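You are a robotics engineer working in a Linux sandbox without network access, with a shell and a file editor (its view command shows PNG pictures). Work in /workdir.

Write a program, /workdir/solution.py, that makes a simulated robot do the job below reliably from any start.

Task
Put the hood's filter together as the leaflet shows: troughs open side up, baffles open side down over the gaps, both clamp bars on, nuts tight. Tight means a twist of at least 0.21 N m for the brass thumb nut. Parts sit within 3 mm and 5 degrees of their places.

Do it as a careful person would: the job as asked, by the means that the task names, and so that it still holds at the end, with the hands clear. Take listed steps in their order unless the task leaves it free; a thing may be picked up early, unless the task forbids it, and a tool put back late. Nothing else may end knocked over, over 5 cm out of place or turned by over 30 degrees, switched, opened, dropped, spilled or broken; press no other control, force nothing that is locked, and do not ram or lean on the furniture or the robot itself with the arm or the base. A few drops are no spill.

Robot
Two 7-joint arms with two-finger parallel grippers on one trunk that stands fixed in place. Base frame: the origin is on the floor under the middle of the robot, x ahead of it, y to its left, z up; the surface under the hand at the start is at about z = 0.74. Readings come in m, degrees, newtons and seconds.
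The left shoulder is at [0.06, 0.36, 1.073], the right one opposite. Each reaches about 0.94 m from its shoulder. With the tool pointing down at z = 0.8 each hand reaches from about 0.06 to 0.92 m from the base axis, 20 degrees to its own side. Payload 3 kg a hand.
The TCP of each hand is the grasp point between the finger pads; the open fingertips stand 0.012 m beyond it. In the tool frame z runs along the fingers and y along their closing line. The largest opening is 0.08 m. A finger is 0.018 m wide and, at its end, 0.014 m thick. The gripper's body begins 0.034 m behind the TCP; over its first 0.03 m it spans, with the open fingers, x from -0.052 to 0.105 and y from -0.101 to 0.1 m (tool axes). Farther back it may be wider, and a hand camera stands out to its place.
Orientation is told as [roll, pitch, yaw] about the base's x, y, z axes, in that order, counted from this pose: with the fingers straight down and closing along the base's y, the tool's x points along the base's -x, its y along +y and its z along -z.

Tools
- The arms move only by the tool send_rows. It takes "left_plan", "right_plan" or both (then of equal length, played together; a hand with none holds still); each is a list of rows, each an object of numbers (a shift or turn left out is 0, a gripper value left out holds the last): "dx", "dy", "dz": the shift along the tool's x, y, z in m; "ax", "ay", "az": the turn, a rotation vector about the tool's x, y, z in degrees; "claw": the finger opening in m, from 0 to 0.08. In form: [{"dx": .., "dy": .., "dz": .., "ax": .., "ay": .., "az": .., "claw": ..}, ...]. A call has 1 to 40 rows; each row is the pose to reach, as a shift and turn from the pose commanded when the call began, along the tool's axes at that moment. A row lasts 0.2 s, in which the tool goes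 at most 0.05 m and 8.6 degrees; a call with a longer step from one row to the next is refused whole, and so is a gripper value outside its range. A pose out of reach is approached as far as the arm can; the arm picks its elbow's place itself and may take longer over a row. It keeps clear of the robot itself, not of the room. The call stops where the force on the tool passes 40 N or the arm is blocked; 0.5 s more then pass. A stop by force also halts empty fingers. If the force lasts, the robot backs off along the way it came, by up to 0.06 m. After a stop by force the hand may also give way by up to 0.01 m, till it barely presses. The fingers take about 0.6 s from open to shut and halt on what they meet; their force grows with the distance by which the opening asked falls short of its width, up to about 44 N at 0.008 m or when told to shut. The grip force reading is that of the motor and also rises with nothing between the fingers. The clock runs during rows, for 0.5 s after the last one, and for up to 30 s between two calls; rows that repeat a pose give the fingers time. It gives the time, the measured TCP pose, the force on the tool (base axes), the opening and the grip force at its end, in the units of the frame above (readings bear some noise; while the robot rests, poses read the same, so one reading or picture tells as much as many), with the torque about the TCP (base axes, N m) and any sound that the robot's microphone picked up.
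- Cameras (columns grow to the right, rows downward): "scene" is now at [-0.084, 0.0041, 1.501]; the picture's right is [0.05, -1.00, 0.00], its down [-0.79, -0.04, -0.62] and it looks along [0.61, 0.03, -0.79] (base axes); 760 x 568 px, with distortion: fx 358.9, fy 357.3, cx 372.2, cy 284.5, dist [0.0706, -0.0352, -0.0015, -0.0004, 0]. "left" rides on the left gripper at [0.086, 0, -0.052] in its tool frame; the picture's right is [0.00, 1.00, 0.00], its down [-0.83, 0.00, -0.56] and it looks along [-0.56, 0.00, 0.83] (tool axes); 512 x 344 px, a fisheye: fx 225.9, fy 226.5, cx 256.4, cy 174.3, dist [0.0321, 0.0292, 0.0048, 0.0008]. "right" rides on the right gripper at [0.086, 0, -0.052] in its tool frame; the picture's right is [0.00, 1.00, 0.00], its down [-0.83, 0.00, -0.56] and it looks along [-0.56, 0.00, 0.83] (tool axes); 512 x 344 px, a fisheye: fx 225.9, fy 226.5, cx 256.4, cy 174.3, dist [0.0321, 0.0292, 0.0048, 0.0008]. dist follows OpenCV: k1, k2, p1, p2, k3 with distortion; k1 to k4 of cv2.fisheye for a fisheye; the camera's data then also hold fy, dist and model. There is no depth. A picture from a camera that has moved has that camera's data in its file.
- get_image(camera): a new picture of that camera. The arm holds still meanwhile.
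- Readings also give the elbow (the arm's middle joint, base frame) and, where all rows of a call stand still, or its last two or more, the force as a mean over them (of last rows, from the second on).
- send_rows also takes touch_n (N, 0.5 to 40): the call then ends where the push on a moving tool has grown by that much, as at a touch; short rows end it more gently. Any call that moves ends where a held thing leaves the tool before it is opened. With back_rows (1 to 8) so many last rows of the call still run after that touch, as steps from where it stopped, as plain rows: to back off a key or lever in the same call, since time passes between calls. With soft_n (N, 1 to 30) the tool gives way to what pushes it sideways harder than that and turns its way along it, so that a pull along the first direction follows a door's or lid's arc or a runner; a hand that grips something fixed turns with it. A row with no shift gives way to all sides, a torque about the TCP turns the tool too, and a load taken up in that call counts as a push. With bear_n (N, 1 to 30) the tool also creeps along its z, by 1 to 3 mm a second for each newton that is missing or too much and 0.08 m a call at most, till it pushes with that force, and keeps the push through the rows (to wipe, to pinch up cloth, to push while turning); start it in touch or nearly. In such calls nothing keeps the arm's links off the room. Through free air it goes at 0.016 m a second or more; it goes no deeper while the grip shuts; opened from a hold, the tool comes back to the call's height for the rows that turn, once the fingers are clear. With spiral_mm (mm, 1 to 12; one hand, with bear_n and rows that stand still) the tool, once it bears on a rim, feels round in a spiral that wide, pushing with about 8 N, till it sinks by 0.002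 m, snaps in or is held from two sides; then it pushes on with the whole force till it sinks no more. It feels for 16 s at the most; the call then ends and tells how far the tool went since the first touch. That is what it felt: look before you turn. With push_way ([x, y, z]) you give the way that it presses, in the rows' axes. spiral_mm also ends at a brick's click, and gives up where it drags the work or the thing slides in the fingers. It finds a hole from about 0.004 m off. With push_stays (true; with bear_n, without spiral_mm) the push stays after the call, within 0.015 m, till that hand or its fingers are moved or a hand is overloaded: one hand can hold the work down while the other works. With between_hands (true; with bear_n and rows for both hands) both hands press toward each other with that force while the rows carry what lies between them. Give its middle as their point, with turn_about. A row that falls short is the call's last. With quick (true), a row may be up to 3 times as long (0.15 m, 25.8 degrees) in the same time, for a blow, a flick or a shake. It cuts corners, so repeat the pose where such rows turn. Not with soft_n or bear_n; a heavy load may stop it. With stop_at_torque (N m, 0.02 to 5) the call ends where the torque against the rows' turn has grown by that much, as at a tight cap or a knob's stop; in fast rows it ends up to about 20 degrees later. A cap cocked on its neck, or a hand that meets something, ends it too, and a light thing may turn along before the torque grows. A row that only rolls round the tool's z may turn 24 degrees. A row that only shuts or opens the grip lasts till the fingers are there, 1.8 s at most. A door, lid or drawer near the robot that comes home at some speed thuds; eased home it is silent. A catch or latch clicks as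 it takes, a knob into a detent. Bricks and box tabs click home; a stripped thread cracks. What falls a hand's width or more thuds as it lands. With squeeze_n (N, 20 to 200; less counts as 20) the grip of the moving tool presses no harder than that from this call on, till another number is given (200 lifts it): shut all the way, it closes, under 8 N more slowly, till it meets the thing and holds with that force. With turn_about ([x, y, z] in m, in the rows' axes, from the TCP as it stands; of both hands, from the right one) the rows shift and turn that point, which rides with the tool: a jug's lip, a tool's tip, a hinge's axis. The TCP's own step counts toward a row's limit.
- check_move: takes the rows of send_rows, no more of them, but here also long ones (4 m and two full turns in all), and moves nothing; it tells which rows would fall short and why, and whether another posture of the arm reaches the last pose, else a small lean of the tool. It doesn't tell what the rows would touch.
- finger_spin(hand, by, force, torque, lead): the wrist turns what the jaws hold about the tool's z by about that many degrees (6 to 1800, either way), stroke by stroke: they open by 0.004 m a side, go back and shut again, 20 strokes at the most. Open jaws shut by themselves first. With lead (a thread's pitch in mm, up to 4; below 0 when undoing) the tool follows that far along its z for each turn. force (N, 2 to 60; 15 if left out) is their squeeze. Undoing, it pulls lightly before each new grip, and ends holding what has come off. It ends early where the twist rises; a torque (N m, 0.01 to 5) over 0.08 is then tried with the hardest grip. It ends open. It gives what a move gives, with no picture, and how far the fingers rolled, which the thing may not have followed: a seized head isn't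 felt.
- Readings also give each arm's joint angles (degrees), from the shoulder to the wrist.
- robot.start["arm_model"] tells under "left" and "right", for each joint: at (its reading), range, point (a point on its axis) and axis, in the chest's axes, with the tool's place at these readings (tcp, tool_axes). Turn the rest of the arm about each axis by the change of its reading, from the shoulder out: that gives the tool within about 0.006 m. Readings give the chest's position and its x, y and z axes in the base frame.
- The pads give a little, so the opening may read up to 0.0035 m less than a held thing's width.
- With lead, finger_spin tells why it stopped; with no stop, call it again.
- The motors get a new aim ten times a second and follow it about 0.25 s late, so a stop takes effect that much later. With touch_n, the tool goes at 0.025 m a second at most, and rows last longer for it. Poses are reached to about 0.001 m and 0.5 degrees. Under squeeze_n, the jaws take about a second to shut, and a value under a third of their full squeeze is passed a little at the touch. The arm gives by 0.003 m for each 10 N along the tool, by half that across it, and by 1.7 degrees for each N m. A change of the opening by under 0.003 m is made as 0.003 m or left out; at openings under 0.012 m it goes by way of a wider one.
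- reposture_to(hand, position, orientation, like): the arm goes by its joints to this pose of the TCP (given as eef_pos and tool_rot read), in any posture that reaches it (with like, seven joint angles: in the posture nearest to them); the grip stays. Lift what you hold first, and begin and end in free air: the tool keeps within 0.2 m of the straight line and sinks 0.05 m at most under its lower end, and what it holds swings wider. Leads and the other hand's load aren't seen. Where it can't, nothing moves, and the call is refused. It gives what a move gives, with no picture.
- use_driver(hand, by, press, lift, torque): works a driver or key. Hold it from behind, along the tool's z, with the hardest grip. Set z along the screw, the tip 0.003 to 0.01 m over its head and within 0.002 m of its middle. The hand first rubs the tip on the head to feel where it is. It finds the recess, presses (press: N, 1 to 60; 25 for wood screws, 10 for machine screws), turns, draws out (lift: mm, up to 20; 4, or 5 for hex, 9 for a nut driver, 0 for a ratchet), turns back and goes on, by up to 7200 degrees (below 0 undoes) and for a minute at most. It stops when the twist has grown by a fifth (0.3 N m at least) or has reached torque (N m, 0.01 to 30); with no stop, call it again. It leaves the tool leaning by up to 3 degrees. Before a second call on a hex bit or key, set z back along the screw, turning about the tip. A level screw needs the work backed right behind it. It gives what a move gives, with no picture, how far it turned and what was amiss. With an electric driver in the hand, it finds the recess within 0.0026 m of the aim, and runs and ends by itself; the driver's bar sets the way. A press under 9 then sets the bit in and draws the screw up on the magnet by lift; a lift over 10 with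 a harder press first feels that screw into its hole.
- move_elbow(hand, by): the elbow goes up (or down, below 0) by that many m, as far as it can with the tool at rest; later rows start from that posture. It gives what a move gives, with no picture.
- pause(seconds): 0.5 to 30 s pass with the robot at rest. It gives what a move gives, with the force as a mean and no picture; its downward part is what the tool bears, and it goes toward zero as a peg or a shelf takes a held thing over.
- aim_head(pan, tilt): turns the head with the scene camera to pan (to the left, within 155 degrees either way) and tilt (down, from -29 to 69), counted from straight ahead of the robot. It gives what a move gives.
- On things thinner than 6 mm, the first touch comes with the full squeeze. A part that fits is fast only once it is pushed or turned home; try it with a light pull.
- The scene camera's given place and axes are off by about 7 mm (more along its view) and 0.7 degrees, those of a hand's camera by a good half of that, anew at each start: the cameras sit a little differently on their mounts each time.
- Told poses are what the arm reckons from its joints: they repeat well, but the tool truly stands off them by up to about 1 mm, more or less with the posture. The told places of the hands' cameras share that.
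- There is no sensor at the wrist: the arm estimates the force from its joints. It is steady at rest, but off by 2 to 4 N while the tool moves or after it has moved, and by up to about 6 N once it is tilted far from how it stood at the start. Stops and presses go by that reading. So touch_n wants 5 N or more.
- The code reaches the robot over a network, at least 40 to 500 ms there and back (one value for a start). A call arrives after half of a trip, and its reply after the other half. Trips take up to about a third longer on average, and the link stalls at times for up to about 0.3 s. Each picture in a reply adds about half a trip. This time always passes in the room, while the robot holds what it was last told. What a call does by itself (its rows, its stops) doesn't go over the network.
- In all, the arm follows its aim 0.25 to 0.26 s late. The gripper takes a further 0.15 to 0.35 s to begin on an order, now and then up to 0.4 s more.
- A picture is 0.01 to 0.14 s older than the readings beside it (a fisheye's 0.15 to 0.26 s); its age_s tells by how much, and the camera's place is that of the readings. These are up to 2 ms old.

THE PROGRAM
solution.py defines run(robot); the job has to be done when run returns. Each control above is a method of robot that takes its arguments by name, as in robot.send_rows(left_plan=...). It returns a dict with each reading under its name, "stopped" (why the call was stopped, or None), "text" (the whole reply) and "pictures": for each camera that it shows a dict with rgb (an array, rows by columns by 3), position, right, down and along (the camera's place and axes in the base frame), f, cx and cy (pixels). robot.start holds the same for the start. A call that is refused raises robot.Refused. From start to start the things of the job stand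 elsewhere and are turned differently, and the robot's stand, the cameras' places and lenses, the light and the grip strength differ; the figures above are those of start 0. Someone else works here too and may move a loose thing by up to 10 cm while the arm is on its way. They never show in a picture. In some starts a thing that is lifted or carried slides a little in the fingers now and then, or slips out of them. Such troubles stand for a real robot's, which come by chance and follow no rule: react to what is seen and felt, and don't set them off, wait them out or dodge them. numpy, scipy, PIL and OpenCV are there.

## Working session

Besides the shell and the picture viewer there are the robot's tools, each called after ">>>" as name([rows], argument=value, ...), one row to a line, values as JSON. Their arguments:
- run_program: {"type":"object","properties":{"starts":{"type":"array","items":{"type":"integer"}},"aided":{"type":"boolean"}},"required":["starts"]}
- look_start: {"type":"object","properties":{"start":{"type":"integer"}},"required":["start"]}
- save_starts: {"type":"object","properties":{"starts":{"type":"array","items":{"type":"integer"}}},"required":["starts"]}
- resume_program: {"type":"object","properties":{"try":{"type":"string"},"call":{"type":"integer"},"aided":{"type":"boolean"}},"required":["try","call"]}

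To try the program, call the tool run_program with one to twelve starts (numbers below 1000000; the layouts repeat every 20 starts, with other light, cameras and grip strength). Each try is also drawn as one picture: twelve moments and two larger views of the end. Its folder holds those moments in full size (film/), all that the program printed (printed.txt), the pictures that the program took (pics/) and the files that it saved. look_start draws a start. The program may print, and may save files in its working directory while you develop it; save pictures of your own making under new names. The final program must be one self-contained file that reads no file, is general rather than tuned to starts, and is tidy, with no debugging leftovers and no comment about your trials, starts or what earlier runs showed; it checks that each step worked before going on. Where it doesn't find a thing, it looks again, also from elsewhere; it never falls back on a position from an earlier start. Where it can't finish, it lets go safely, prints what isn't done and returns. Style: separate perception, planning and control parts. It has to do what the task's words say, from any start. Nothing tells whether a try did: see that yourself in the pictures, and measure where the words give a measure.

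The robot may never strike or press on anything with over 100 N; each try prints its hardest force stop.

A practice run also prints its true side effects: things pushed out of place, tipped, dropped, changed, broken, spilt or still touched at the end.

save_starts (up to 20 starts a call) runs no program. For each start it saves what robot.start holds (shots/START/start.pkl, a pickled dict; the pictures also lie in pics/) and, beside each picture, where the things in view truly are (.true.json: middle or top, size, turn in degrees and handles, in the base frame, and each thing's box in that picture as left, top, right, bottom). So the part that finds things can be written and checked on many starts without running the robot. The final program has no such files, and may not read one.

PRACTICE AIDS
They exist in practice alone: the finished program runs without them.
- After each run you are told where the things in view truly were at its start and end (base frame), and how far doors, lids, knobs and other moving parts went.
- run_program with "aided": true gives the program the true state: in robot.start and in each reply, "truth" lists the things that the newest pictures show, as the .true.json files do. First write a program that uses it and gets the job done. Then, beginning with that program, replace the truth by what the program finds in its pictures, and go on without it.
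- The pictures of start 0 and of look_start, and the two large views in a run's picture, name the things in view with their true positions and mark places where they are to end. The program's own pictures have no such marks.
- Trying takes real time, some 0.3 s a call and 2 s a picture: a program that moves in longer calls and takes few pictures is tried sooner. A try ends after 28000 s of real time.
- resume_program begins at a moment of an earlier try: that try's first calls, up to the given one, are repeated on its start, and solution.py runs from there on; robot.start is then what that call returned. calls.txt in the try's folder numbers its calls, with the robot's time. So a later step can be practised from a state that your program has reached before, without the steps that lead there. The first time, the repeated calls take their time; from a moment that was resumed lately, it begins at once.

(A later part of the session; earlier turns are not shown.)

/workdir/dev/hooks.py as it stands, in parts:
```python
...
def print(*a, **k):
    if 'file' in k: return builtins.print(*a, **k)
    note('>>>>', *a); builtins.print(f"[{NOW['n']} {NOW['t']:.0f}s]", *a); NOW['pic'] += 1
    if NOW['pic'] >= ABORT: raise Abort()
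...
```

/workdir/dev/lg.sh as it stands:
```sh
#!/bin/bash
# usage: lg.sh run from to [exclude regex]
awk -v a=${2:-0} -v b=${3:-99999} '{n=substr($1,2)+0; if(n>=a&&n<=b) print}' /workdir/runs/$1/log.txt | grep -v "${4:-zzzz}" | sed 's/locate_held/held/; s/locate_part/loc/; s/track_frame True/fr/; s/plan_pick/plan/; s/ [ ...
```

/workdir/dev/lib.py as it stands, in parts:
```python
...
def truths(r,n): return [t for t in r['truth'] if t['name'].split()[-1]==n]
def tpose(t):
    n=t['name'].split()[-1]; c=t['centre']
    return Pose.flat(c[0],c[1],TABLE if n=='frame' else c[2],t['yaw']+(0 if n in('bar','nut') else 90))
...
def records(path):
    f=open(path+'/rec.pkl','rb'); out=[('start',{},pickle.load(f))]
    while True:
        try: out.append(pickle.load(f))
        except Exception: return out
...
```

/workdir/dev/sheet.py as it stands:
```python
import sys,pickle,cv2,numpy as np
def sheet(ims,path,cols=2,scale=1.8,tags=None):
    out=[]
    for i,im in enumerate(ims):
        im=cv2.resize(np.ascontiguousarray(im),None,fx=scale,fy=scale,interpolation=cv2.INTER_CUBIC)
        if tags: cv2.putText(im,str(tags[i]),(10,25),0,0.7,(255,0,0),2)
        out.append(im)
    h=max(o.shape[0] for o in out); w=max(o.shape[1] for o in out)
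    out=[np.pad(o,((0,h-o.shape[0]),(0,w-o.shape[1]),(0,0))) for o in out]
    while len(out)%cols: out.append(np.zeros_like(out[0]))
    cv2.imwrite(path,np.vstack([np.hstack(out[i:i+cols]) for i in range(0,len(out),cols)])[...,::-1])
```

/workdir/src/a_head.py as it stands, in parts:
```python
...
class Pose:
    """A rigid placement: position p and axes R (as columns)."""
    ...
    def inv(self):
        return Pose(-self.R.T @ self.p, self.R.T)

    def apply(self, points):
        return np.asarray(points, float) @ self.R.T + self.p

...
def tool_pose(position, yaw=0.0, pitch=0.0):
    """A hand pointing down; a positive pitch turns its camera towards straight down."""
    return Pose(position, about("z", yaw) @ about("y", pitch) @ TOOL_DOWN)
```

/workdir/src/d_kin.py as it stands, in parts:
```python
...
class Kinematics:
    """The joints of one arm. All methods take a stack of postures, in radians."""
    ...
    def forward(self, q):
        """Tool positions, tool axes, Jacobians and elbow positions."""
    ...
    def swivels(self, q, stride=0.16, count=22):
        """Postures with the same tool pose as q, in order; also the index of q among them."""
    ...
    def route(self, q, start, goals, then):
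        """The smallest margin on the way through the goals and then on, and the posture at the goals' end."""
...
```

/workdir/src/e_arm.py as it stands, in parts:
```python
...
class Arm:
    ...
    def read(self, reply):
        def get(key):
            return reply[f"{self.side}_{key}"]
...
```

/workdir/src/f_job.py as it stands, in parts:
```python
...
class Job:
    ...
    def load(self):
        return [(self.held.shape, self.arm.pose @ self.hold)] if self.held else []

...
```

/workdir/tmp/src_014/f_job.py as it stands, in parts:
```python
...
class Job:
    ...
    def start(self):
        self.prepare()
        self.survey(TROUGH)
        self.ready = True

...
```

```bash
cd /workdir; cat > dev/t40.py <<'E'
from lib import *
ref=[];ok=[]
for path in sorted(glob.glob('runs/01[1-6]_start*')):
    if not os.path.exists(path+'/rec.pkl'): continue
    R=records(path); g={'left':[], 'right':[]}; sp=[]; last=R[0][2]
    for n,(name,k,r) in enumerate(R):
        if name=='reposture_to':
            s=k['hand']; row=(last[s+'_joint angles'][3],k['like'][3],last[s+'_joint angles'][1],k['like'][1],math.hypot(k['position'][0]-.06,abs(k['position'][1])-.36),k['position'][2])
            (ref if r=='refused' else ok).append(row)
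        if r=='refused' or name=='get_image': continue
        last=r
        if name=='send_rows':
            for s in g:
                p=k.get(s+'_plan')
                if p and len(p)==1 and p[0].get('claw')==0.0 and r[s+'_width']>.02: g[s].append(r[s+'_grip_force'])
        if name=='finger_spin': sp.append(f"{k['force']}:{r.get('fingers rolled',0):.0f}{'*' if r['stopped'] else ''}")
    if sp: print(path[5:],[round(np.median(v)) if v else None for v in g.values()],' '.join(sp))
ref,ok=np.array(ref),np.array(ok)
for lo,hi in ((0,140),(140,150),(150,155),(155,158),(158,161),(161,164),(164,167),(167,175)):
    f=lambda a:((np.maximum(a[:,0],a[:,1])>=lo)&(np.maximum(a[:,0],a[:,1])<hi)).sum()
    print(lo,hi,'ok',f(ok),'refused',f(ref))
print(np.round(ref[np.maximum(ref[:,0],ref[:,1])<164],2)[:12]); print(np.round(ok[np.maximum(ok[:,0],ok[:,1])>164],2)[:12])
E
python dev/t40.py
```

```text
014_start13 [35, 35] 20:360 20:980 20:850* 20:360 20:1080 20:833*
014_start16 [36, 36] 20:360 20:1080 20:1140 20:720 20:720 20:720 20:360 20:1080 20:265*
014_start4 [37, 37] 20:360 20:1080 20:798* 20:360
015_start13 [None, 35] 40:1* 60:1*
016_start0 [44, 44] 20:360 40:1080 40:779*
016_start10 [20, 20] 20:360 40:990 40:990 40:689 60:528 60:629 20:190* 20:360 40:1080 40:990
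016_start17 [29, 29] 20:360 40:1080 40:774* 20:360 40:990 40:907*
016_start3 [26, 26] 20:360 40:1080 40:753* 20:360 40:1080 40:773*
0 140 ok 115 refused 0
140 150 ok 85 refused 0
150 155 ok 86 refused 0
155 158 ok 7 refused 0
158 161 ok 5 refused 0
161 164 ok 14 refused 1
164 167 ok 22 refused 7
167 175 ok 32 refused 47
[[161.3  163.69   9.6   23.74   0.32   0.82]]
[[163.2  166.49 -32.6  -14.84   0.33   0.86]
 [166.7  167.72 -14.1   -9.95   0.33   0.86]
 [173.9  174.01 -87.7  -75.25   0.26   0.86]
 [164.8  164.93 -80.3  -61.12   0.3    0.83]
 [166.8  169.41 -56.2  -21.85   0.29   0.83]
 [167.2  167.11 -50.8  -57.15   0.29   0.83]
 [173.7  173.78 -82.2  -75.98   0.26   0.86]
 [166.7  166.79 -73.9  -54.78   0.29   0.83]
 [166.9  166.76 -51.3  -57.63   0.29   0.83]
 [167.   169.18 -52.   -23.18   0.29   0.83]
 [171.4  169.39 -33.   -53.68   0.29   0.86]
 [169.7  168.69 -49.1  -72.22   0.29   0.86]]
```

```bash
cd /workdir; W=180 dev/lg.sh 016_start14 28 100 '\] fr \|track_frame True\|send_rows left hand out\|grip\|take_over'
```

```text
[28] survey baf0.99(.38,-.30) baf0.99(.46,-.22) baf0.99(.30,-.22) baf0.98(.53,-.24) tro0.96(.47,.34) tro0.92(.53,.37) tro0.86(.40,.47)
[28] plan left trough (470.0,342.5,767.5|.0,.0,-90.0) cost 0/17 lean None to (514.6,44.6,758.5|.0,.0,.1)
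[31] loc trough n1 (470.2,348.5,759.0|.0,.0,-91.2) sup .96|.96|.96/132 err .2,.5,.0 /-.2 T0,759
[31] loc baffle n1 (473.3,376.7,768.0|.0,.0,-91.3) sup .81|.81|.72/103 err 15.3,600.7,8.0 /-1.3 T0,760
[31] plan left trough (470.2,348.5,766.5|.0,.0,-91.2) cost 0/4 lean None to (514.6,44.6,758.5|.0,.0,.1)
[34] loc trough n2 (470.4,348.4,759.0|.0,.0,-91.2) sup .95|.96|.96/132 err .4,.4,.0 /-.2 T0,759
[34] loc baffle n2 (471.0,371.5,760.0|.0,.0,-91.1) sup .72|.75|.61/122 err 13.0,595.5,.0 /-1.1 T0,760
[34] plan left trough (470.1,330.4,766.5|.0,.0,88.8) cost 4/15 lean None to (496.6,44.5,758.5|.0,.0,.1)
[38] loc trough n2 (470.3,348.1,759.0|.0,.0,-91.2) sup .86|.81|.92/132 err .3,.1,.0 /-.2 T0,759
[38] loc baffle n2 (470.4,362.7,760.0|.0,.0,-91.6) sup .63|.63|.64/162 err 12.4,586.7,.0 /-1.6 T0,760
[38] plan left trough (470.0,330.1,766.5|.0,.0,88.8) cost 4/11 lean None to (496.6,44.5,758.5|.0,.0,.1)
[44] held trough (-18.4,.3,7.4|.2,.1,-.3) err .2,-.1,.5 /-.1 T0,759 sup .75|.75|.88/124,.75|.75|.88/124
[48] held trough NONE sup .38|.38|.00/17,.56|.56|.00/17
[48] >>>> Trying again: the trough does not show in the fingers as it should.
[54] ==== trough 1
[57] survey baf0.99(.38,-.30) baf0.99(.30,-.22) baf0.99(.46,-.22) baf0.98(.53,-.24) tro0.96(.47,.34) tro0.92(.53,.37) tro0.80(.40,.47)
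[57] plan left trough (467.5,342.5,767.5|.0,.0,-90.0) cost 0/17 lean None to (514.6,44.7,758.5|-.4,.1,.1)
[60] loc trough n1 (468.2,348.7,759.0|.0,.0,-90.6) sup .91|.91|.85/132 err .2,-.3,.0 /.4 T0,759
[60] loc baffle n1 (468.6,378.0,760.0|.0,.0,-90.9) sup .77|.77|.95/138 err 10.6,602.0,.0 /-.9 T0,760
[60] plan left trough (468.2,348.7,766.5|.0,.0,-90.6) cost 0/4 lean None to (514.6,44.7,758.5|-.4,.1,.1)
[63] loc trough n2 (468.3,349.0,759.0|.0,.0,-90.6) sup .92|.94|.85/132 err .3,-.0,.0 /.4 T0,759
[63] loc baffle n2 (468.6,370.5,760.0|.0,.0,-90.6) sup .72|.74|.66/125 err 10.6,594.5,.0 /-.6 T0,760
[63] plan left trough (468.3,349.0,766.5|.0,.0,-90.6) cost 0/4 lean None to (514.6,44.7,758.5|-.4,.1,.1)
[69] held trough (.2,.2,7.5|.3,-.2,-.1) err .1,.0,.5 /.4 T0,759 sup .87|.87|.88/132,.87|.87|.87/132
[73] held trough (.2,.2,7.5|.3,-.2,-.1) err .6,-.2,.1 /-.0 T1,811 sup .63|.63|.77/43,.69|.69|.77/43
[79] lower trough 1 .5 rest (.2,-.6,-.5,.0,-.1,.2) w .0415 F [1.2, 2.7, 2.4]
[85] feel_top trough 1 True excess .5
[85] ==== trough 2
[88] survey baf0.99(.38,-.30) baf0.99(.30,-.22) baf0.99(.46,-.22) tro0.98(.39,.47) baf0.97(.53,-.24) tro0.92(.53,.37)
[88] plan left trough (392.5,467.5,767.5|.0,.0,-90.0) cost 0/18 lean None to (514.5,104.8,758.4|-.2,-.1,.2)
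[92] loc trough n1 (393.4,478.1,759.0|.0,.0,-87.8) sup .70|.70|.48/132 err .4,2.1,.0 /.2 T0,759
[92] loc baffle n1 (394.8,512.5,768.0|.0,.0,-88.3) sup .79|.79|.92/98 err -63.2,736.5,8.0 /1.7 T0,760
[92] >>>> Trying again: what looked like a trough is a baffle.
[92] ==== trough 2
[95] survey baf0.99(.30,-.22) baf0.99(.38,-.30) baf0.99(.46,-.22) baf0.98(.53,-.24) tro0.97(.39,.47) tro0.92(.53,.37)
[95] plan left trough (392.5,467.5,767.5|.0,.0,-90.0) cost 0/18 lean None to (514.5,104.8,758.4|-.2,-.1,.2)
[98] loc trough n1 (393.1,477.8,759.0|.0,.0,-87.9) sup .69|.69|.49/132 err .1,1.8,.0 /.1 T0,759
[98] loc baffle n1 (394.5,512.6,768.0|.0,.0,-88.3) sup .78|.78|.91/98 err -63.5,736.6,8.0 /1.7 T0,760
[98] >>>> Trying again: what looked like a trough is a baffle.
[98] ==== trough 2
```

```bash
cd /workdir; cat dev/v.py | head -20; python dev/v.py 016_start14 1.5 92
```

```text
from lib import *
# usage: v.py run out scale n[:shape:hold] ...
path='runs/'+sys.argv[1]; R=records(path); M=mounts(path); ims=[]; L=open(path+'/log.txt').read()
SH={'trough':TROUGH,'baffle':BAFFLE,'bar':BAR,'nut':NUT}
for n in map(int,sys.argv[3:]):
    p=rpic(R,n,M.get(R[n][1]['camera'],Pose())); it=[]
    for m in re.findall(rf'\[{n} \d+s\] locate_held (\w+) (\(\S+\))',L): h=pose_of(m[1]); it.append((SH[m[0]],p.tool@Pose(h.p,h.R@TOOL_DOWN)))
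    for m in re.findall(rf'\[{n} \d+s\] locate_part (\w+) n\d (\(\S+\))',L)[-2:]: it.append((SH[m[0]],pose_of(m[1])))
    for m in re.findall(rf'\[{n} \d+s\] track_frame \w+ n\d (\(\S+\))',L): it.append((FRAME,pose_of(m)))
    ims.append(draw(p,it,2,it))
sheet(ims,'tmp/a.png',scale=float(sys.argv[2]),tags=sys.argv[3:])
```

View /workdir/tmp/a.png

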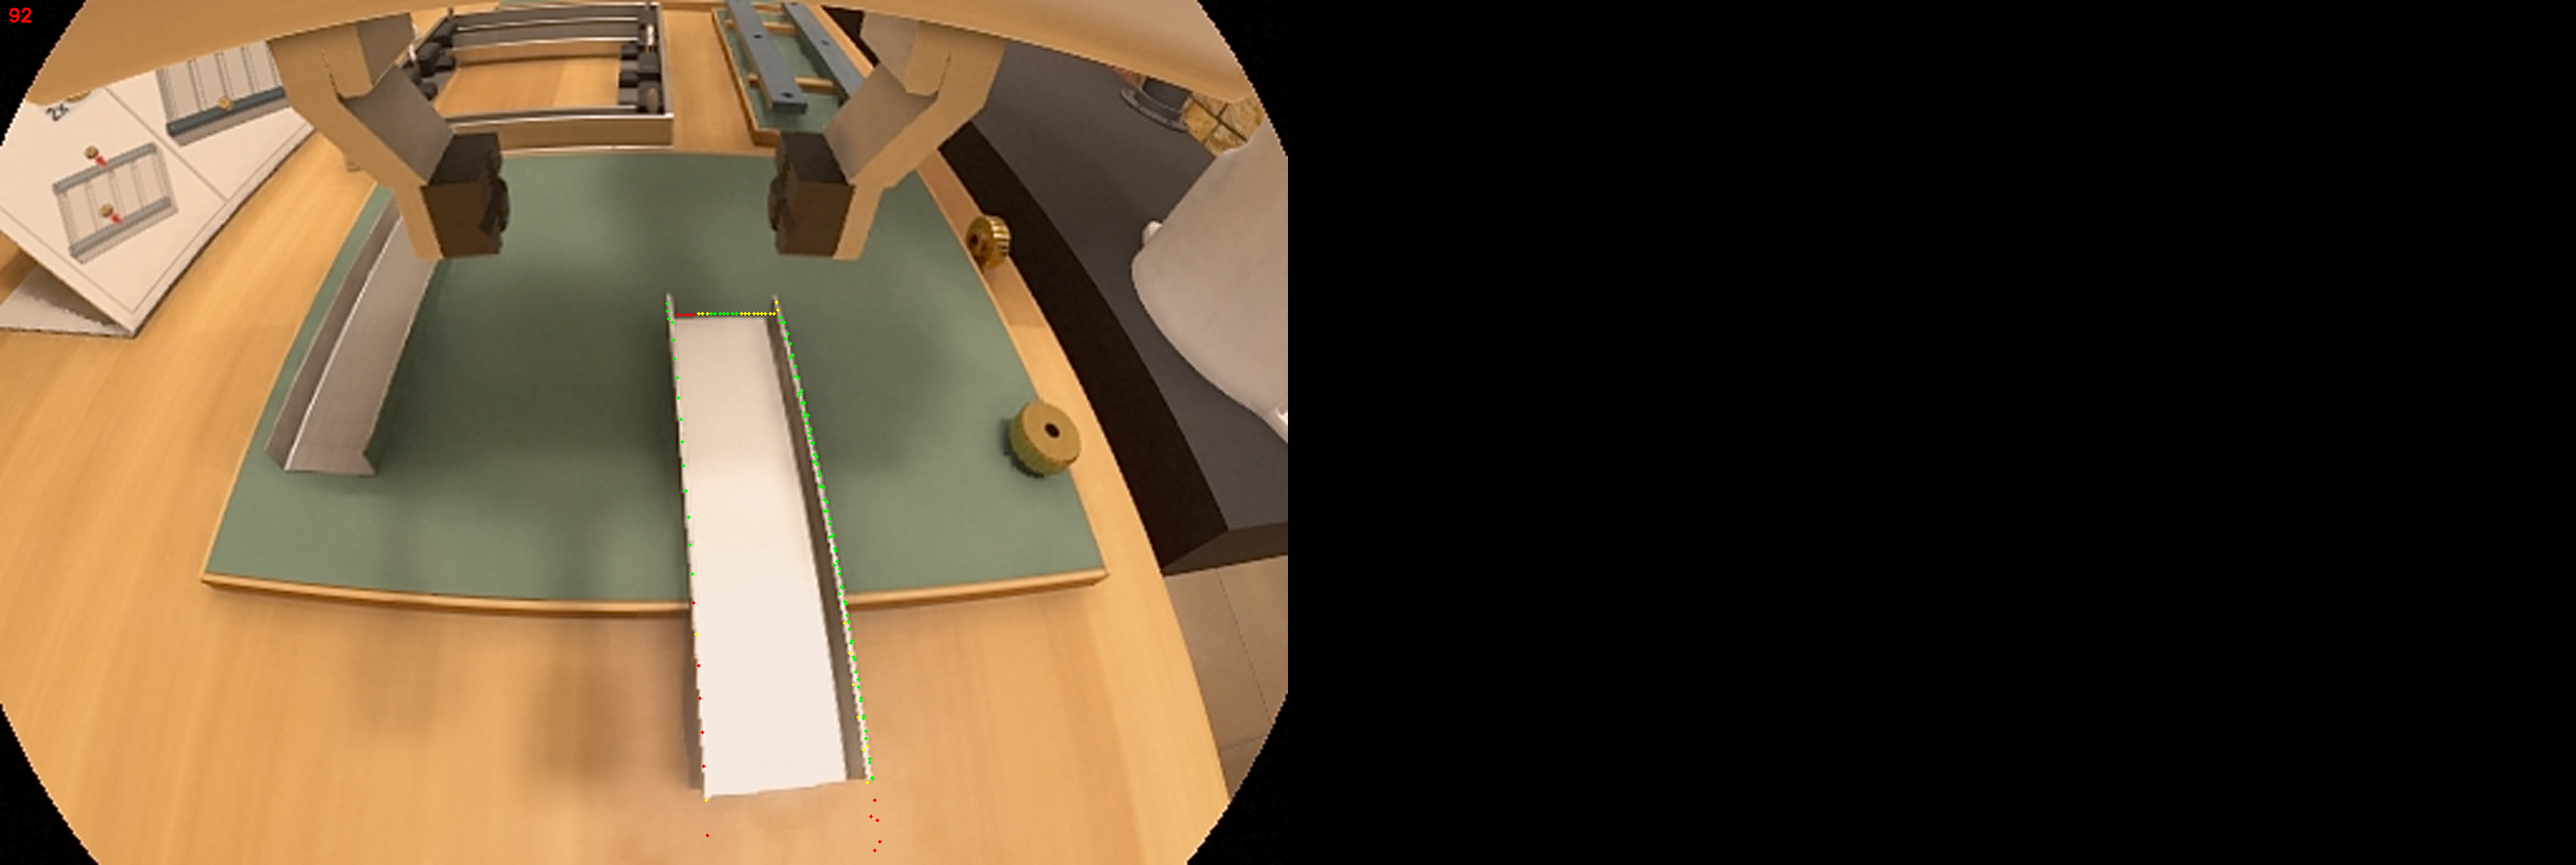

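```bash
cd /workdir; for s in 1 5 8 12; do echo "== $s"; grep -c 'INJECTED' runs/016_start$s/log.txt; grep -c 'TRUTH USED for' runs/016_start$s/log.txt; grep -c 'TRUTH USED [TF]' runs/016_start$s/log.txt; done; W=150 dev/lg.sh 016_start1 0 2000 | grep 'INJ\|TRUTH\|>>>>\|feel_top\|find_fallen\|NONE\|lower' | grep -v 'slipped out' | head -70
```

```text
== 1
7
1
30
== 5
7
0
14
== 8
12
0
31
== 12
12
0
38
[43] INJECTED DROP (606.0,143.8,821.8|-.1,.1,-34.5)
[47] find_fallen (601.0,134.4,767.0|.0,.0,-60.0) err -10.0,6.4,3.0 /-9.0 T13,764
[51] TRUTH USED True (611.2,127.9,765.3|-10.4,-9.9,130.3) .68|.76
[63] INJECTED DROP (602.1,-25.0,818.8|.1,-.1,-.2)
[67] find_fallen (601.0,-25.6,767.0|.0,.0,.0) err -7.0,1.4,5.0 /3.0 T10,762
[89] lower trough 1 1.0 rest (-.5,.3,-1.0,.2,-.2,-.0) w .0415 F [-.2, .8, -.2]
[95] feel_top trough 1 True excess .5
[113] INJECTED DROP (555.0,164.6,821.1|.2,-.2,7.7)
[117] find_fallen (536.1,197.4,767.0|.0,.0,6.0) err -13.9,-5.6,14.0 /2.0 T162,753
[135] INJECTED DROP (624.4,101.7,820.8|-.1,-.2,-24.5)
[139] find_fallen (536.1,197.4,767.0|.0,.0,6.0) err -13.9,-5.6,14.0 /2.0 T162,753
[139] TRUTH USED for fallen [.63, .088, .759]
[161] lower trough 2 1.7 rest (-.2,-.2,-1.7,-.0,-.3,-.0) w .0413 F [1.1, -1.0, .3]
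[167] feel_top trough 2 True excess .5
[184] >>>> Trying again: the fingers do not get down beside the trough.
[195] TRUTH USED True (551.9,205.1,753.5|159.1,.3,4.2) .79|.57
[195] plan NONE
[195] >>>> Trying again: the trough is not in good reach of the left hand.
[199] plan NONE
[199] >>>> Trying again: no trough is in sight and in reach.
[212] >>>> Trying again: the fingers do not get down beside the trough.
[216] find_fallen (721.4,77.2,767.0|.0,.0,-90.0) err 78.4,43.2,16.0 /.0 T0,751
[219] TRUTH USED True (643.3,33.8,751.3|1.7,-.3,179.9) .78|.44
[222] TRUTH USED False (643.7,34.4,752.0|1.3,-.0,180.0) .72|.41
[231] INJECTED DROP (632.9,49.9,819.3|-1.0,.1,.2)
[236] find_fallen (618.9,54.7,767.0|.0,.0,.0) err -16.1,5.7,-8.0 /3.0 T10,775
[239] TRUTH USED True (635.0,48.9,775.3|1.2,-9.1,177.5) .68|.49
[251] INJECTED DROP (605.2,94.6,819.0|.2,.1,.1)
[255] find_fallen (573.9,92.2,767.0|.0,.0,.0) err -32.1,-2.8,5.0 /.0 T10,762
[258] TRUTH USED True (606.8,95.2,761.7|-.7,-9.8,-179.4) .73|.80
[280] lower trough 3 1.8 rest (-.4,.3,-1.8,.3,.3,-.2) w .0413 F [.2, -.6, .2]
[286] feel_top trough 3 True excess .6
[305] INJECTED DROP (600.4,124.8,829.4|.1,.3,-.4)
[310] find_fallen (616.4,112.4,766.0|.0,.0,6.0) err -2.6,-14.6,1.0 /3.0 T6,765
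[313] TRUTH USED True (622.9,126.9,766.3|2.9,-4.9,3.9) .45|.90
[321] TRUTH USED True (620.0,126.8,765.8|-.5,6.0,2.4) .43|.62
[324] TRUTH USED True (620.3,127.3,765.1|-.2,5.6,2.4) .40|.65
[330] held baffle NONE sup .40|.40|.87/134,.40|.40|.87/134
[331] >>>> Trying again: the fingers did not shut on the baffle as planned.
[335] find_fallen (616.4,112.4,766.0|.0,.0,6.0) err -3.6,-14.6,1.0 /4.0 T6,765
[338] TRUTH USED True (620.2,127.7,765.1|-.6,5.6,2.5) .48|.73
[341] TRUTH USED True (620.4,127.7,765.1|-.3,5.6,2.4) .44|.71
[347] held baffle NONE sup .41|.41|.77/114,.41|.41|.77/114
[348] >>>> Trying again: the fingers did not shut on the baffle as planned.
[352] find_fallen (616.4,112.4,766.0|.0,.0,6.0) err -3.6,-15.6,1.0 /4.0 T6,765
[355] TRUTH USED True (624.2,128.8,766.5|2.8,-4.5,3.4) .43|.92
[359] TRUTH USED True (620.4,128.0,765.4|-.3,5.9,2.1) .46|.67
[363] TRUTH USED True (620.3,127.9,765.5|-.1,5.8,2.1) .44|.67
[369] held baffle NONE sup .42|.42|.85/106,.43|.43|.85/105
[370] >>>> Trying again: the fingers did not shut on the baffle as planned.
[374] find_fallen (616.4,112.4,766.0|.0,.0,6.0) err -3.6,-15.6,1.0 /4.0 T6,765
[378] TRUTH USED True (619.6,129.0,765.1|-.7,5.4,2.0) .46|.74
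[381] TRUTH USED True (619.7,128.6,764.3|.4,5.0,2.1) .41|.64
[387] held baffle NONE sup .36|.36|.54/140,.36|.36|.53/139
[388] >>>> Trying again: the fingers did not shut on the baffle as planned.
[392] find_fallen (616.4,112.4,766.0|.0,.0,6.0) err -3.6,-15.6,1.0 /4.0 T6,765
[397] TRUTH USED True (619.6,128.5,765.0|-.8,5.7,2.0) .49|.83
[400] TRUTH USED True (619.9,128.5,764.8|-.9,5.6,1.9) .40|.64
[406] held baffle NONE sup .41|.41|.91/128,.41|.41|.90/130
[407] >>>> Trying again: the fingers did not shut on the baffle as planned.
[411] find_fallen (616.4,112.4,766.0|.0,.0,6.0) err -3.6,-15.6,1.0 /4.0 T6,765
[414] TRUTH USED True (620.4,128.5,764.7|-2.5,5.1,1.9) .51|.76
[417] TRUTH USED True (620.5,128.8,765.3|-.3,5.7,1.7) .45|.74
[420] TRUTH USED True (620.7,128.5,764.9|-.9,5.4,1.6) .40|.62
[426] held baffle NONE sup .42|.42|.80/130,.42|.42|.79/130
[427] >>>> Trying again: the fingers did not shut on the baffle as planned.
[431] find_fallen (616.4,112.4,766.0|.0,.0,6.0) err -3.6,-15.6,1.0 /4.0 T6,765
[435] TRUTH USED True (620.0,128.5,765.2|-.4,5.8,1.8) .48|.79
[438] TRUTH USED True (620.1,128.2,764.8|-1.1,5.6,1.7) .42|.66
[444] held baffle NONE sup .35|.35|.64/142,.35|.35|.64/143
```

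```bash
cd /workdir; cat > dev/t41.py <<'E'
from lib import *
tot=0
for path in sorted(glob.glob('runs/0*_start*')):
    if not os.path.exists(path+'/log.txt'): continue
    L=open(path+'/log.txt').read()
    if 'INJECTED' in L or 'trough 2' not in L: continue
    tot+=1
    ev=re.findall(r'\[(\d+) \d+s\] >>>> Trying again: the (\w+) slipped',L)
    if not ev: continue
    R=records(path)
    for n,name in ev:
        n=int(n)
        if n>=len(R): continue
        g=max(i for i in range(n) if R[i][0]=='send_rows' and R[i][2]!='refused' and any(len(p)==1 and p[0].get('claw')==0.0 for p in R[i][1].values() if isinstance(p,list)))
        side=[k for k in R[g][1] if k.endswith('plan')][0][:-5]; p0=np.array(R[g][2][side+'_eef_pos'])
        i=max(i for i in range(n+1) if R[i][2]!='refused' and side+'_eef_pos' in R[i][2] and R[i][0]=='send_rows'); p1=np.array(R[i][2][side+'_eef_pos'])
        T=next((r['truth'] for nm,k,r in R[n:] if nm=='get_image' and 'truth' in r and truths(r,'frame') and truths(r,name)),None)
        out=''
        if T:
            fr=tpose([t for t in T if t['name'].endswith('frame')][0]); t=min([t for t in T if t['name'].endswith(name)],key=lambda t:np.linalg.norm((t['centre']-p1)[:2]))
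            out=f"lands {np.round(fr.inv().apply(t['centre'])*1000)} tilt {t['tilt']} from {np.round(fr.inv().apply(p0)*1000)[:2]}"
        print(path[5:],n,name,'carried',np.round(np.linalg.norm((p1-p0)[:2])*1000),'up',np.round((p1-p0)[2]*1000),out)
print(tot)
E
python dev/t41.py; W=150 dev/lg.sh 016_start3 0 2000 | grep '>>>>\|force on\|thud'
```

```text
013_start13 102 trough carried 0.0 up 60.0 lands [-76. 283.  19.] tilt 0 from [-78. 284.]
013_start3 43 trough carried 1.0 up 60.0 lands [-104.  288.   19.] tilt 0 from [-105.  287.]
013_start3 301 baffle carried 141.0 up 58.0 lands [  21. -283.   20.] tilt 0 from [  28. -381.]
014_start13 144 baffle carried 158.0 up 60.0 lands [ -67. -226.   26.] tilt 19 from [ -76. -336.]
014_start3 298 bar carried 178.0 up 65.0 lands [-60.  21.  30.] tilt 0 from [-168.    1.]
016_start10 232 baffle carried 0.0 up 60.0 lands [ -71. -344.   20.] tilt 0 from [ -75. -356.]
016_start3 205 baffle carried 81.0 up 60.0 lands [  15. -305.   20.] tilt 0 from [  26. -368.]
016_start3 260 baffle carried 0.0 up 60.0 lands [-227. -371.   20.] tilt 0 from [-228. -350.]
20
[205] >>>> Trying again: the baffle slipped out of the fingers.
[260] >>>> Trying again: the baffle slipped out of the fingers.
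[489] >>>> Trying again: the nut is not in good reach of the left hand.
[529] >>>> Trying again: the nut is not in good reach of the right hand.
[560]    send_rows stopped in row 5 (right hand): the force on the tool passed its limit at 44 N (the readings are from after the stop) (hand on the o
[562] >>>> Trying again: the nut is not in good reach of the right hand.
[677] >>>> The filter is assembled.
```

```bash
cd /workdir; W=230 dev/lg.sh 016_start3 478 590 '\] fr \|track_frame True\|take_over\|grip\|find_nut\|held\|spin\|lower\|first touch' | head -48; grep -h 'force on' runs/016_start{3,17}/log.txt | cut -c1-300
```

```text
[479] survey nut0.82(.39,.27)
[479] plan left nut (392.5,275.0,768.5|.0,.0,-30.0) cost 0/12 lean None to (552.8,77.6,794.4|-.0,.4,-173.3)
[482] loc nut n1 (398.2,279.7,751.9|12.0,64.6,-178.5) sup .55|.55|.58/77 err .2,-1.3,-1.1 /-35.1 T63,753
[482] plan left nut (389.8,281.4,763.9|.0,-14.0,-11.8) cost 31/36 lean 38.0 to (457.5,300.8,769.0|.0,38.0,-70.0)
[489] loc nut n2 (397.4,280.8,754.2|14.4,64.9,-178.4) sup .60|.65|.61/69 err -.6,-.2,1.2 /-36.5 T63,753
[489] plan right nut (388.0,283.2,760.8|.0,34.0,165.8) cost 24/76 lean -18.0 to (457.5,302.4,769.0|.0,-18.0,70.0)
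[489] >>>> Trying again: the nut is not in good reach of the left hand.
[489] ==== near nut
[490]    send_rows left hand out of reach, approached as far as the arm can: row 1 (row 1: the arm would meet the robot's body; short by .028 m and 2.0 degrees)
[490] move fell short (42.7,-264.2,152.3,1.3,-13.7,11.4) {'claw': None} q [74.0, 5.0, -72.0, 174.0, -36.0, -11.0, 27.0]
[491] REFUSED reposture_to it found no way there; nothing moved
[492]    send_rows left hand out of reach, approached as far as the arm can: row 1 (row 1: the arm would meet the robot's body; short by .028 m and 2.0 degrees)
[492] move fell short (2.4,-24.2,13.9,.1,-1.3,1.0) {'claw': None} q [74.0, 5.0, -72.0, 174.0, -36.0, -11.0, 27.0]
[493] REFUSED reposture_to it found no way there; nothing moved
[494]    send_rows left hand out of reach, approached as far as the arm can: row 1 (row 1: the arm would meet the robot's body; short by .028 m and 2.0 degrees)
[494] move fell short (2.4,-24.2,13.9,.1,-1.3,1.0) {'claw': None} q [74.0, 5.0, -72.0, 174.0, -36.0, -11.0, 27.0]
[495] REFUSED reposture_to it found no way there; nothing moved
[496]    send_rows left hand out of reach, approached as far as the arm can: row 1 (row 1: the arm would meet the robot's body; short by .028 m and 2.0 degrees)
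[496] move fell short (2.4,-24.2,13.9,.1,-1.3,1.0) {'claw': None} q [74.0, 5.0, -72.0, 174.0, -36.0, -11.0, 27.0]
[497] REFUSED reposture_to it found no way there; nothing moved
[498]    send_rows left hand out of reach, approached as far as the arm can: row 1 (row 1: the arm would meet the robot's body; short by .028 m and 2.0 degrees)
[498] move fell short (2.4,-24.2,13.9,.1,-1.3,1.0) {'claw': None} q [74.0, 5.0, -72.0, 174.0, -36.0, -11.0, 27.0]
[499] REFUSED reposture_to it found no way there; nothing moved
[500]    send_rows left hand out of reach, approached as far as the arm can: row 1 (row 1: the arm would meet the robot's body; short by .028 m and 2.0 degrees)
[500] move fell short (42.6,-264.3,152.2,1.2,-13.7,11.4) {'claw': None} q [74.0, 5.0, -72.0, 174.0, -36.0, -11.0, 27.0]
[507]    send_rows left hand out of reach, approached as far as the arm can: row 1 (row 1: the arm would meet the robot's body; short by .038 m and 8.0 degrees)
[507] move fell short (4.3,-24.3,148.5,-.3,-28.6,11.1) {'claw': .08} q [75.0, 5.0, -73.0, 174.0, -35.0, -11.0, 27.0]
[508]    send_rows left hand out of reach, approached as far as the arm can: row 1 (row 1: the arm would meet the robot's body; short by .038 m and 8.0 degrees)
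[508] move fell short (4.3,-24.4,148.5,-.3,-28.6,11.1) {'claw': .08} q [75.0, 5.0, -73.0, 174.0, -35.0, -11.0, 27.0]
[509]    send_rows left hand out of reach, approached as far as the arm can: row 1 (row 1: the arm would meet the robot's body; short by .038 m and 8.0 degrees)
[509] move fell short (4.3,-24.4,148.5,-.3,-28.6,11.1) {'claw': .08} q [75.0, 5.0, -73.0, 174.0, -35.0, -11.0, 27.0]
[510]    send_rows left hand out of reach, approached as far as the arm can: row 1 (row 1: the arm would meet the robot's body; short by .038 m and 8.0 degrees)
[510] move fell short (4.3,-24.4,148.5,-.3,-28.6,11.1) {'claw': .08} q [75.0, 5.0, -73.0, 174.0, -35.0, -11.0, 27.0]
[511]    send_rows left hand out of reach, approached as far as the arm can: row 1 (row 1: the arm would meet the robot's body; short by .038 m and 8.0 degrees)
[511] move fell short (4.3,-24.4,148.5,-.3,-28.6,11.1) {'claw': .08} q [75.0, 5.0, -73.0, 174.0, -35.0, -11.0, 27.0]
[512]    send_rows left hand out of reach, approached as far as the arm can: row 1 (row 1: the arm would meet the robot's body; short by .038 m and 8.0 degrees)
[512] move fell short (4.3,-24.4,148.5,-.3,-28.6,11.1) {'claw': .08} q [75.0, 5.0, -73.0, 174.0, -35.0, -11.0, 27.0]
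[514] survey nut1.00(.40,.28)
[514] plan right nut (388.0,283.2,760.8|.0,34.0,165.8) cost 24/178 lean -18.0 to (567.5,302.4,769.0|.0,-18.0,70.0)
[515] REFUSED reposture_to it found no way there; nothing moved
[516]    send_rows left hand out of reach, approached as far as the arm can: row 1 (row 1: the arm would meet the robot's body; short by .044 m and 3.0 degrees)
[516] move fell short (42.6,-264.4,152.3,1.1,-13.7,10.9) {'claw': None} q [75.0, 5.0, -73.0, 174.0, -35.0, -11.0, 27.0]
[517] REFUSED reposture_to it found no way there; nothing moved
[518]    send_rows left hand out of reach, approached as far as the arm can: row 1 (row 1: the arm would meet the robot's body; short by .044 m and 3.0 degrees)
[518] move fell short (42.6,-264.4,152.3,1.1,-13.7,10.9) {'claw': None} q [75.0, 5.0, -73.0, 174.0, -35.0, -11.0, 27.0]
[519] REFUSED reposture_to it found no way there; nothing moved
[520]    send_rows left hand out of reach, approached as far as the arm can: row 1 (row 1: the arm would meet the robot's body; short by .044 m and 3.0 degrees)
[520] move fell short (42.6,-264.3,152.3,1.1,-13.7,10.9) {'claw': None} q [75.0, 5.0, -73.0, 174.0, -35.0, -11.0, 27.0]
[527 925s]    send_rows right hand out of reach, approached as far as the arm can: row 19 (row 19: the arm would meet the other arm; short by 0.005 m and 1.0 degrees) / stopped in row 20 (right hand): the force on the tool passed its limit at 40 N (the readings are from after the stop) (hand on the 
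[557 969s]    send_rows right hand out of reach, approached as far as the arm can: row 17 (row 17: the arm would meet the other arm; short by 0.027 m and 1.0 degrees) / stopped in row 17 (right hand): the force on the tool passed its limit at 40 N (the readings are from after the stop) (hand on the 
[560 975s]    send_rows stopped in row 5 (right hand): the force on the tool passed its limit at 44 N (the readings are from after the stop) (hand on the other arm); the commanded pose is now the measured one
[242 367s]    send_rows stopped in row 1 (left hand): the force on the tool passed its limit at 40 N (the readings are from after the stop); the commanded pose is now the measured one
```

```bash
cd /workdir; cat dev/t14.py; cat > dev/t42.py <<'E'
from lib import *
S=pickle.load(open('shots/0/start.pkl','rb')); m=S['arm_model']['left']
for k in ('at','range','point','axis','tcp'): print(k,np.round(m[k],3).tolist())
K=Kinematics(S,'left'); q0=np.radians(S['left_joint angles']); p,R,_,_=K.forward(q0[None]); start=Pose(p[0],R[0])
for pitch in (0,12,26):
  for z in (.767,.83,.87):
    out=[]
    for r in (.2,.24,.27,.3,.33,.36,.4):
        goal=tool_pose((.06+r,.36,z),0,pitch); mg,q=K.route(q0,start,[goal],[goal])
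        fam,_=K.swivels(q); out.append(f'{r}:{np.degrees(fam[:,3]).min():.0f}-{np.degrees(fam[:,3]).max():.0f}' if mg>0 else f'{r}:--')
    print(pitch,z,*out)
import collections
for name in ('nut','trough','baffle','bar'):
    rs=[]
    for s in range(20):
        T=json.load(open(f'shots/{s}/pics/000_scene.true.json'))['things']
        rs+=[(round(math.hypot(t['centre'][0]-.06,abs(t['centre'][1])-.36),3),s,round(t['centre'][0],2),round(t['centre'][1],2),round(t['yaw']),round(t['tilt'])) for t in T if t['name'].endswith(name)]
    print(name,sorted(rs)[:12 if name=='nut' else 9])
E
python dev/t42.py
```

```text
from lib import *
class R: pass
import io
for s in [int(a) for a in sys.argv[1:]] or range(20):
    st=pickle.load(open(f'shots/{s}/start.pkl','rb')); T=json.load(open(f'shots/{s}/pics/000_scene.true.json'))['things']
    r=R(); r.start=st; arms=[Arm(r,'left'),Arm(r,'right')]; W=World(); t0=time.time()
    p=scene(st["pictures"]["scene"]); F=find_frame(p); L=find_leaflet(p,F); W.frame=tpose([t for t in T if t['name']=='filter frame'][0]); W.leaflet=L.shifted(W.frame.p-F.p); W.overview=p
    def goto(a,goal,then=()):
        m,a.joints=a.kinematics.route(a.joints,a.pose,way_round(a.side,a.pose,goal,W.leaflet),then); a.pose=goal; return m
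    o=f'{s} draw {draw_needed(W)*1000:.0f} home'+''.join(f' {goto(a,a.home):.0f}' for a in arms)
    for t in T:
        n=t['name'].split()[-1]; sh={'trough':TROUGH,'baffle':BAFFLE,'bar':BAR,'nut':NUT}.get(n)
        if sh:
            q=tpose(t)
            if n=='nut' and t['tilt']>10: q=Pose(q.p,about('z',180)@about('y',t['tilt']))
            W.loose.append(Part(sh,q))
    for pl in PLACES:
        for _ in range(3):
            P=plan_pick(W,arms,[x for x in W.loose if x.shape is pl.shape],pl)
            if P is None: o+=' NONE'; break
            a=P.arm; g=P.grasp; m1=goto(a,g.hover,[g.tool]); m2=goto(a,P.destination.raised(HOVER),[P.destination]); gap=leaflet_gap(W.leaflet,g.tool)
            o+=f' |{pl.shape.name[:3]} {a.side[0]} {split_yaw(a.side,g.tool.R)[0]:.0f}>{split_yaw(a.side,P.destination.R)[0]:.0f}'+(f' m{m1:.0f},{m2:.0f}' if min(m1,m2)<6 else '')+(f" c{g.cost:.0f}" if g.cost>1 else '')+(f' gap{gap*1000:.0f}' if gap<.02 else '')
            if g.lean is None: W.loose.remove(g.part); break
            o+=f' lean{g.lean:.0f}'; g.part.pose=Pose(P.destination.p*(1,1,0)+.759*UP)
    print(o,f'{time.time()-t0:.0f}s')
at [6.71, -8.53, 4.48, 134.17, 0.81, 54.33, 10.66]
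range [[-164.0, 164.0], [-99.0, 99.0], [-164.0, 164.0], [6.0, 174.0], [-164.0, 164.0], [-33.0, 179.0], [-209.0, 119.0]]
point [[0.06, 0.36, 0.0], [0.06, 0.36, 0.0], [0.013, 0.366, 0.312], [0.094, 0.35, 0.325], [0.447, 0.282, 0.168], [0.447, 0.282, 0.168], [0.534, 0.266, 0.061]]
axis [[0.0, 0.0, -1.0], [0.117, 0.993, 0.0], [0.147, -0.017, -0.989], [0.193, 0.981, 0.012], [-0.798, 0.15, 0.583], [0.185, 0.983, 0.0], [-0.0, 0.0, 1.0]]
tcp [0.534, 0.266, -0.039]
0 0.767 0.2:-- 0.24:-- 0.27:-- 0.3:161-163 0.33:157-165 0.36:152-160 0.4:146-154
0 0.83 0.2:-- 0.24:-- 0.27:-- 0.3:166-173 0.33:161-168 0.36:156-163 0.4:149-156
0 0.87 0.2:-- 0.24:-- 0.27:172-173 0.3:167-173 0.33:161-169 0.36:156-164 0.4:150-156
12 0.767 0.2:172-173 0.24:166-173 0.27:161-168 0.3:156-164 0.33:151-159 0.36:146-153 0.4:139-146
12 0.83 0.2:-- 0.24:169-173 0.27:164-171 0.3:159-166 0.33:155-161 0.36:149-155 0.4:141-148
12 0.87 0.2:-- 0.24:170-173 0.27:164-171 0.3:159-166 0.33:154-161 0.36:149-155 0.4:142-148
26 0.767 0.2:164-171 0.24:158-165 0.27:153-160 0.3:148-155 0.33:143-149 0.36:137-144 0.4:130-136
26 0.83 0.2:167-173 0.24:160-167 0.27:157-162 0.3:150-156 0.33:144-151 0.36:139-145 0.4:131-138
26 0.87 0.2:167-173 0.24:160-167 0.27:155-162 0.3:150-156 0.33:147-151 0.36:139-145 0.4:131-138
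nut [(0.188, 10, 0.25, 0.38, -37, 53), (0.188, 14, 0.24, 0.33, 94, 90), (0.192, 7, 0.25, 0.38, 121, 0), (0.197, 13, 0.26, 0.35, 151, 0), (0.209, 17, 0.25, 0.28, 104, 0), (0.235, 14, 0.28, 0.46, 44, 0), (0.246, 10, 0.27, 0.23, 141, 0), (0.256, 9, 0.3, 0.28, 123, 0), (0.261, 13, 0.32, 0.38, 164, 0), (0.284, 0, 0.34, 0.4, -71, 0), (0.288, 0, 0.33, 0.45, -118, 0), (0.289, 19, 0.35, 0.37, -133, 0)]
trough [(0.271, 7, 0.32, 0.29, -107, 0), (0.303, 10, 0.36, 0.33, -153, 0), (0.321, 13, 0.38, 0.33, 3, 0), (0.334, 17, 0.38, 0.45, 170, 0), (0.353, 14, 0.39, 0.48, -178, 0), (0.36, 0, 0.42, 0.32, 4, 0), (0.365, 9, 0.42, 0.39, 0, 0), (0.367, 15, 0.43, 0.37, 2, 0), (0.381, 11, 0.44, 0.4, -66, 0)]
baffle [(0.245, 10, 0.29, -0.28, 174, 0), (0.255, 13, 0.3, -0.28, 2, 0), (0.259, 7, 0.3, -0.27, -2, 0), (0.263, 17, 0.27, -0.2, -1, 18), (0.27, 19, 0.32, -0.3, -176, 0), (0.279, 14, 0.3, -0.22, -2, 0), (0.296, 18, 0.35, -0.32, -2, 0), (0.298, 0, 0.35, -0.29, -178, 0), (0.315, 8, 0.38, -0.36, -157, 0)]
bar [(0.355, 14, 0.28, 0.08, -90, 0), (0.355, 17, 0.28, 0.08, -90, 0), (0.385, 13, 0.27, 0.04, -91, 0), (0.388, 9, 0.33, 0.08, -90, 0), (0.388, 15, 0.33, 0.08, -90, 0), (0.39, 10, 0.28, 0.04, -88, 0), (0.392, 2, 0.38, 0.13, -90, 0), (0.392, 14, 0.33, 0.08, -90, 0), (0.392, 17, 0.33, 0.08, -90, 0)]
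```

```bash
cd /workdir; W=175 dev/lg.sh 016_start17 160 176 'take_over\|locate_part trough'; W=175 dev/lg.sh 016_start17 222 250 'take_over\|locate_part trough'; cat > dev/t43.py <<'E'
import re,glob,numpy as np
rows=[]
for f in glob.glob('runs/01[3-6]_start*/log.txt'):
    for m in re.finditer(r'\[(\d+) \d+s\] track_frame True n(\d) \S+ sup (\S+) err (\S+),(\S+),(\S+) /(\S+)',open(f).read()):
        s=m[3].split(',')
        if len(s)==1 and s[0].count('|')==2: a=re.split(r'[|/]',s[0]); rows.append((int(m[2]),float(a[0]),float(a[1]),int(a[3]),np.hypot(float(m[4]),float(m[5]))))
r=np.array(rows)
for n in (1,2):
    x=r[r[:,0]==n]; print(n,len(x),'sup',np.percentile(x[:,1],[0,1,5,50]),'latest',np.percentile(x[:,2],[0,1,5,50]),'count',np.percentile(x[:,3],[0,1,5,50]),'err',np.percentile(x[:,4],[50,95,99,100]).round(1))
print(r[r[:,4]>3].round(2))
E
python dev/t43.py
```

```text
[160] survey baf0.98(.38,-.22) baf0.97(.27,-.20) tro0.87(.62,-.23)
[160] plan right baffle (383.4,-198.6,766.5|.0,.0,-93.0) cost 0/20 lean None to (478.2,108.8,765.5|.0,-.1,-4.0)
[166] loc baffle n1 (380.4,-220.3,755.7|1.1,-2.4,-90.2) sup .87|.87|.96/138 err -.6,-.3,-4.3 /.8 T0,760
[166] plan right baffle (380.2,-236.3,766.6|-1.1,2.4,89.8) cost 6/14 lean None to (478.2,108.8,768.3|.0,-.1,-4.0)
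[171] loc baffle n2 (381.4,-220.0,760.0|.0,.0,-90.9) sup .68|.64|.92/158 err .4,.0,.0 /.1 T0,760
[171] plan right baffle (381.1,-236.4,767.5|.0,.0,89.1) cost 0/4 lean None to (478.2,108.8,765.5|.0,-.1,-4.0)
[175] >>>> Trying again: the fingers do not get down beside the baffle.
[176] ==== baffle 2
[225] grip .0 -> .0416 at (268.3,-188.8,763.9|16.4,-.8,-91.0)
[227] held baffle (-13.0,.4,11.4|-.2,1.1,.3) err .8,-.9,-.8 /.0 T18,754 sup .59|.59|.97/131,.59|.59|.97/134
[231] fr n1 (493.5,78.9,739.0|-.2,-.1,-4.0) sup .82|.82|.84/135 err 1.5,-.1,-1.0 /.0 T0,761
[231] held baffle (-13.0,.4,11.4|-.2,1.1,.3) err 1.1,.4,-1.1 /-.1 T1,817 sup .38|.38|.73/76,.44|.44|.73/76
[234] fr n2 (493.5,79.0,739.1|-.2,-.2,-4.0) sup .66|.63|.57/150 err 1.5,.0,-.9 /.0 T0,761
[237] lower baffle 3 .5 rest (.0,-.0,-.5,-.0,.3,.2) w .0416 F [2.2, -2.1, 2.2]
[238] grip .046 -> .0456 at (478.0,49.7,768.8|-.3,-1.0,-3.8)
[240] grip .018 -> .0176 at (478.0,50.3,829.1|-.5,-1.2,-3.8)
[242]    send_rows stopped in row 1 (left hand): the force on the tool passed its limit at 40 N (the readings are from after the stop); the commanded pose is now the measured 
[243] feel_top baffle 3 True excess .8
[243] ==== baffle 4
[246] survey tro0.88(.62,-.23)
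[246] plan right trough (614.8,-227.2,767.5|.0,.0,-51.0) cost 0/62 lean None to (486.8,-10.6,765.0|-.2,-.2,-4.0)
1 264 sup [0.44 0.45 0.5  0.7 ] latest [0.44 0.45 0.5  0.7 ] count [ 62.    71.   107.35 169.  ] err [ 0.9 19.5 20.9 21.1]
2 204 sup [0.45   0.4503 0.47   0.63  ] latest [0.46   0.4603 0.52   0.65  ] count [ 74.    78.03 112.65 327.  ] err [0.9 2.  4.6 7.5]
[[1.000e+00 8.400e-01 8.400e-01 9.600e+01 4.590e+00]
 [2.000e+00 5.900e-01 4.600e-01 1.820e+02 4.610e+00]
 [1.000e+00 8.500e-01 8.500e-01 6.200e+01 5.600e+00]
 [1.000e+00 8.400e-01 8.400e-01 6.300e+01 4.930e+00]
 [2.000e+00 6.000e-01 5.800e-01 7.660e+02 3.890e+00]
 [2.000e+00 6.000e-01 5.900e-01 7.920e+02 3.450e+00]
 [1.000e+00 6.500e-01 6.500e-01 3.760e+02 3.980e+00]
 [2.000e+00 6.200e-01 5.800e-01 7.680e+02 3.090e+00]
 [1.000e+00 6.200e-01 6.200e-01 3.980e+02 3.000e+00]
 [1.000e+00 6.200e-01 6.200e-01 2.290e+02 3.200e+00]
 [1.000e+00 6.900e-01 6.900e-01 3.720e+02 3.890e+00]
 [2.000e+00 6.400e-01 6.300e-01 7.680e+02 4.810e+00]
 [1.000e+00 8.100e-01 8.100e-01 7.200e+01 5.010e+00]
 [2.000e+00 5.500e-01 4.600e-01 1.010e+02 7.510e+00]
 [1.000e+00 8.700e-01 8.700e-01 7.200e+01 6.210e+00]
 [1.000e+00 5.000e-01 5.000e-01 1.190e+02 2.105e+01]
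 [1.000e+00 5.000e-01 5.000e-01 1.230e+02 2.095e+01]
 [1.000e+00 5.000e-01 5.000e-01 1.240e+02 2.107e+01]
 [1.000e+00 5.000e-01 5.000e-01 1.250e+02 2.078e+01]
 [1.000e+00 4.900e-01 4.900e-01 1.250e+02 2.085e+01]
 [1.000e+00 5.100e-01 5.100e-01 1.250e+02 2.065e+01]
 [1.000e+00 4.900e-01 4.900e-01 1.200e+02 2.094e+01]
 [1.000e+00 4.600e-01 4.600e-01 1.330e+02 1.930e+01]
 [1.000e+00 4.800e-01 4.800e-01 1.240e+02 2.086e+01]
 [1.000e+00 4.500e-01 4.500e-01 1.320e+02 1.919e+01]
 [1.000e+00 5.000e-01 5.000e-01 1.240e+02 2.068e+01]
 [1.000e+00 4.800e-01 4.800e-01 1.230e+02 2.085e+01]
 [1.000e+00 4.400e-01 4.400e-01 1.320e+02 1.951e+01]
 [1.000e+00 5.000e-01 5.000e-01 1.240e+02 2.094e+01]
 [1.000e+00 4.500e-01 4.500e-01 1.330e+02 1.901e+01]
 [1.000e+00 5.000e-01 5.000e-01 1.240e+02 2.085e+01]
 [1.000e+00 4.900e-01 4.900e-01 1.240e+02 2.054e+01]
 [1.000e+00 4.500e-01 4.500e-01 1.330e+02 1.934e+01]
 [1.000e+00 7.800e-01 7.800e-01 8.000e+01 3.450e+00]]
```

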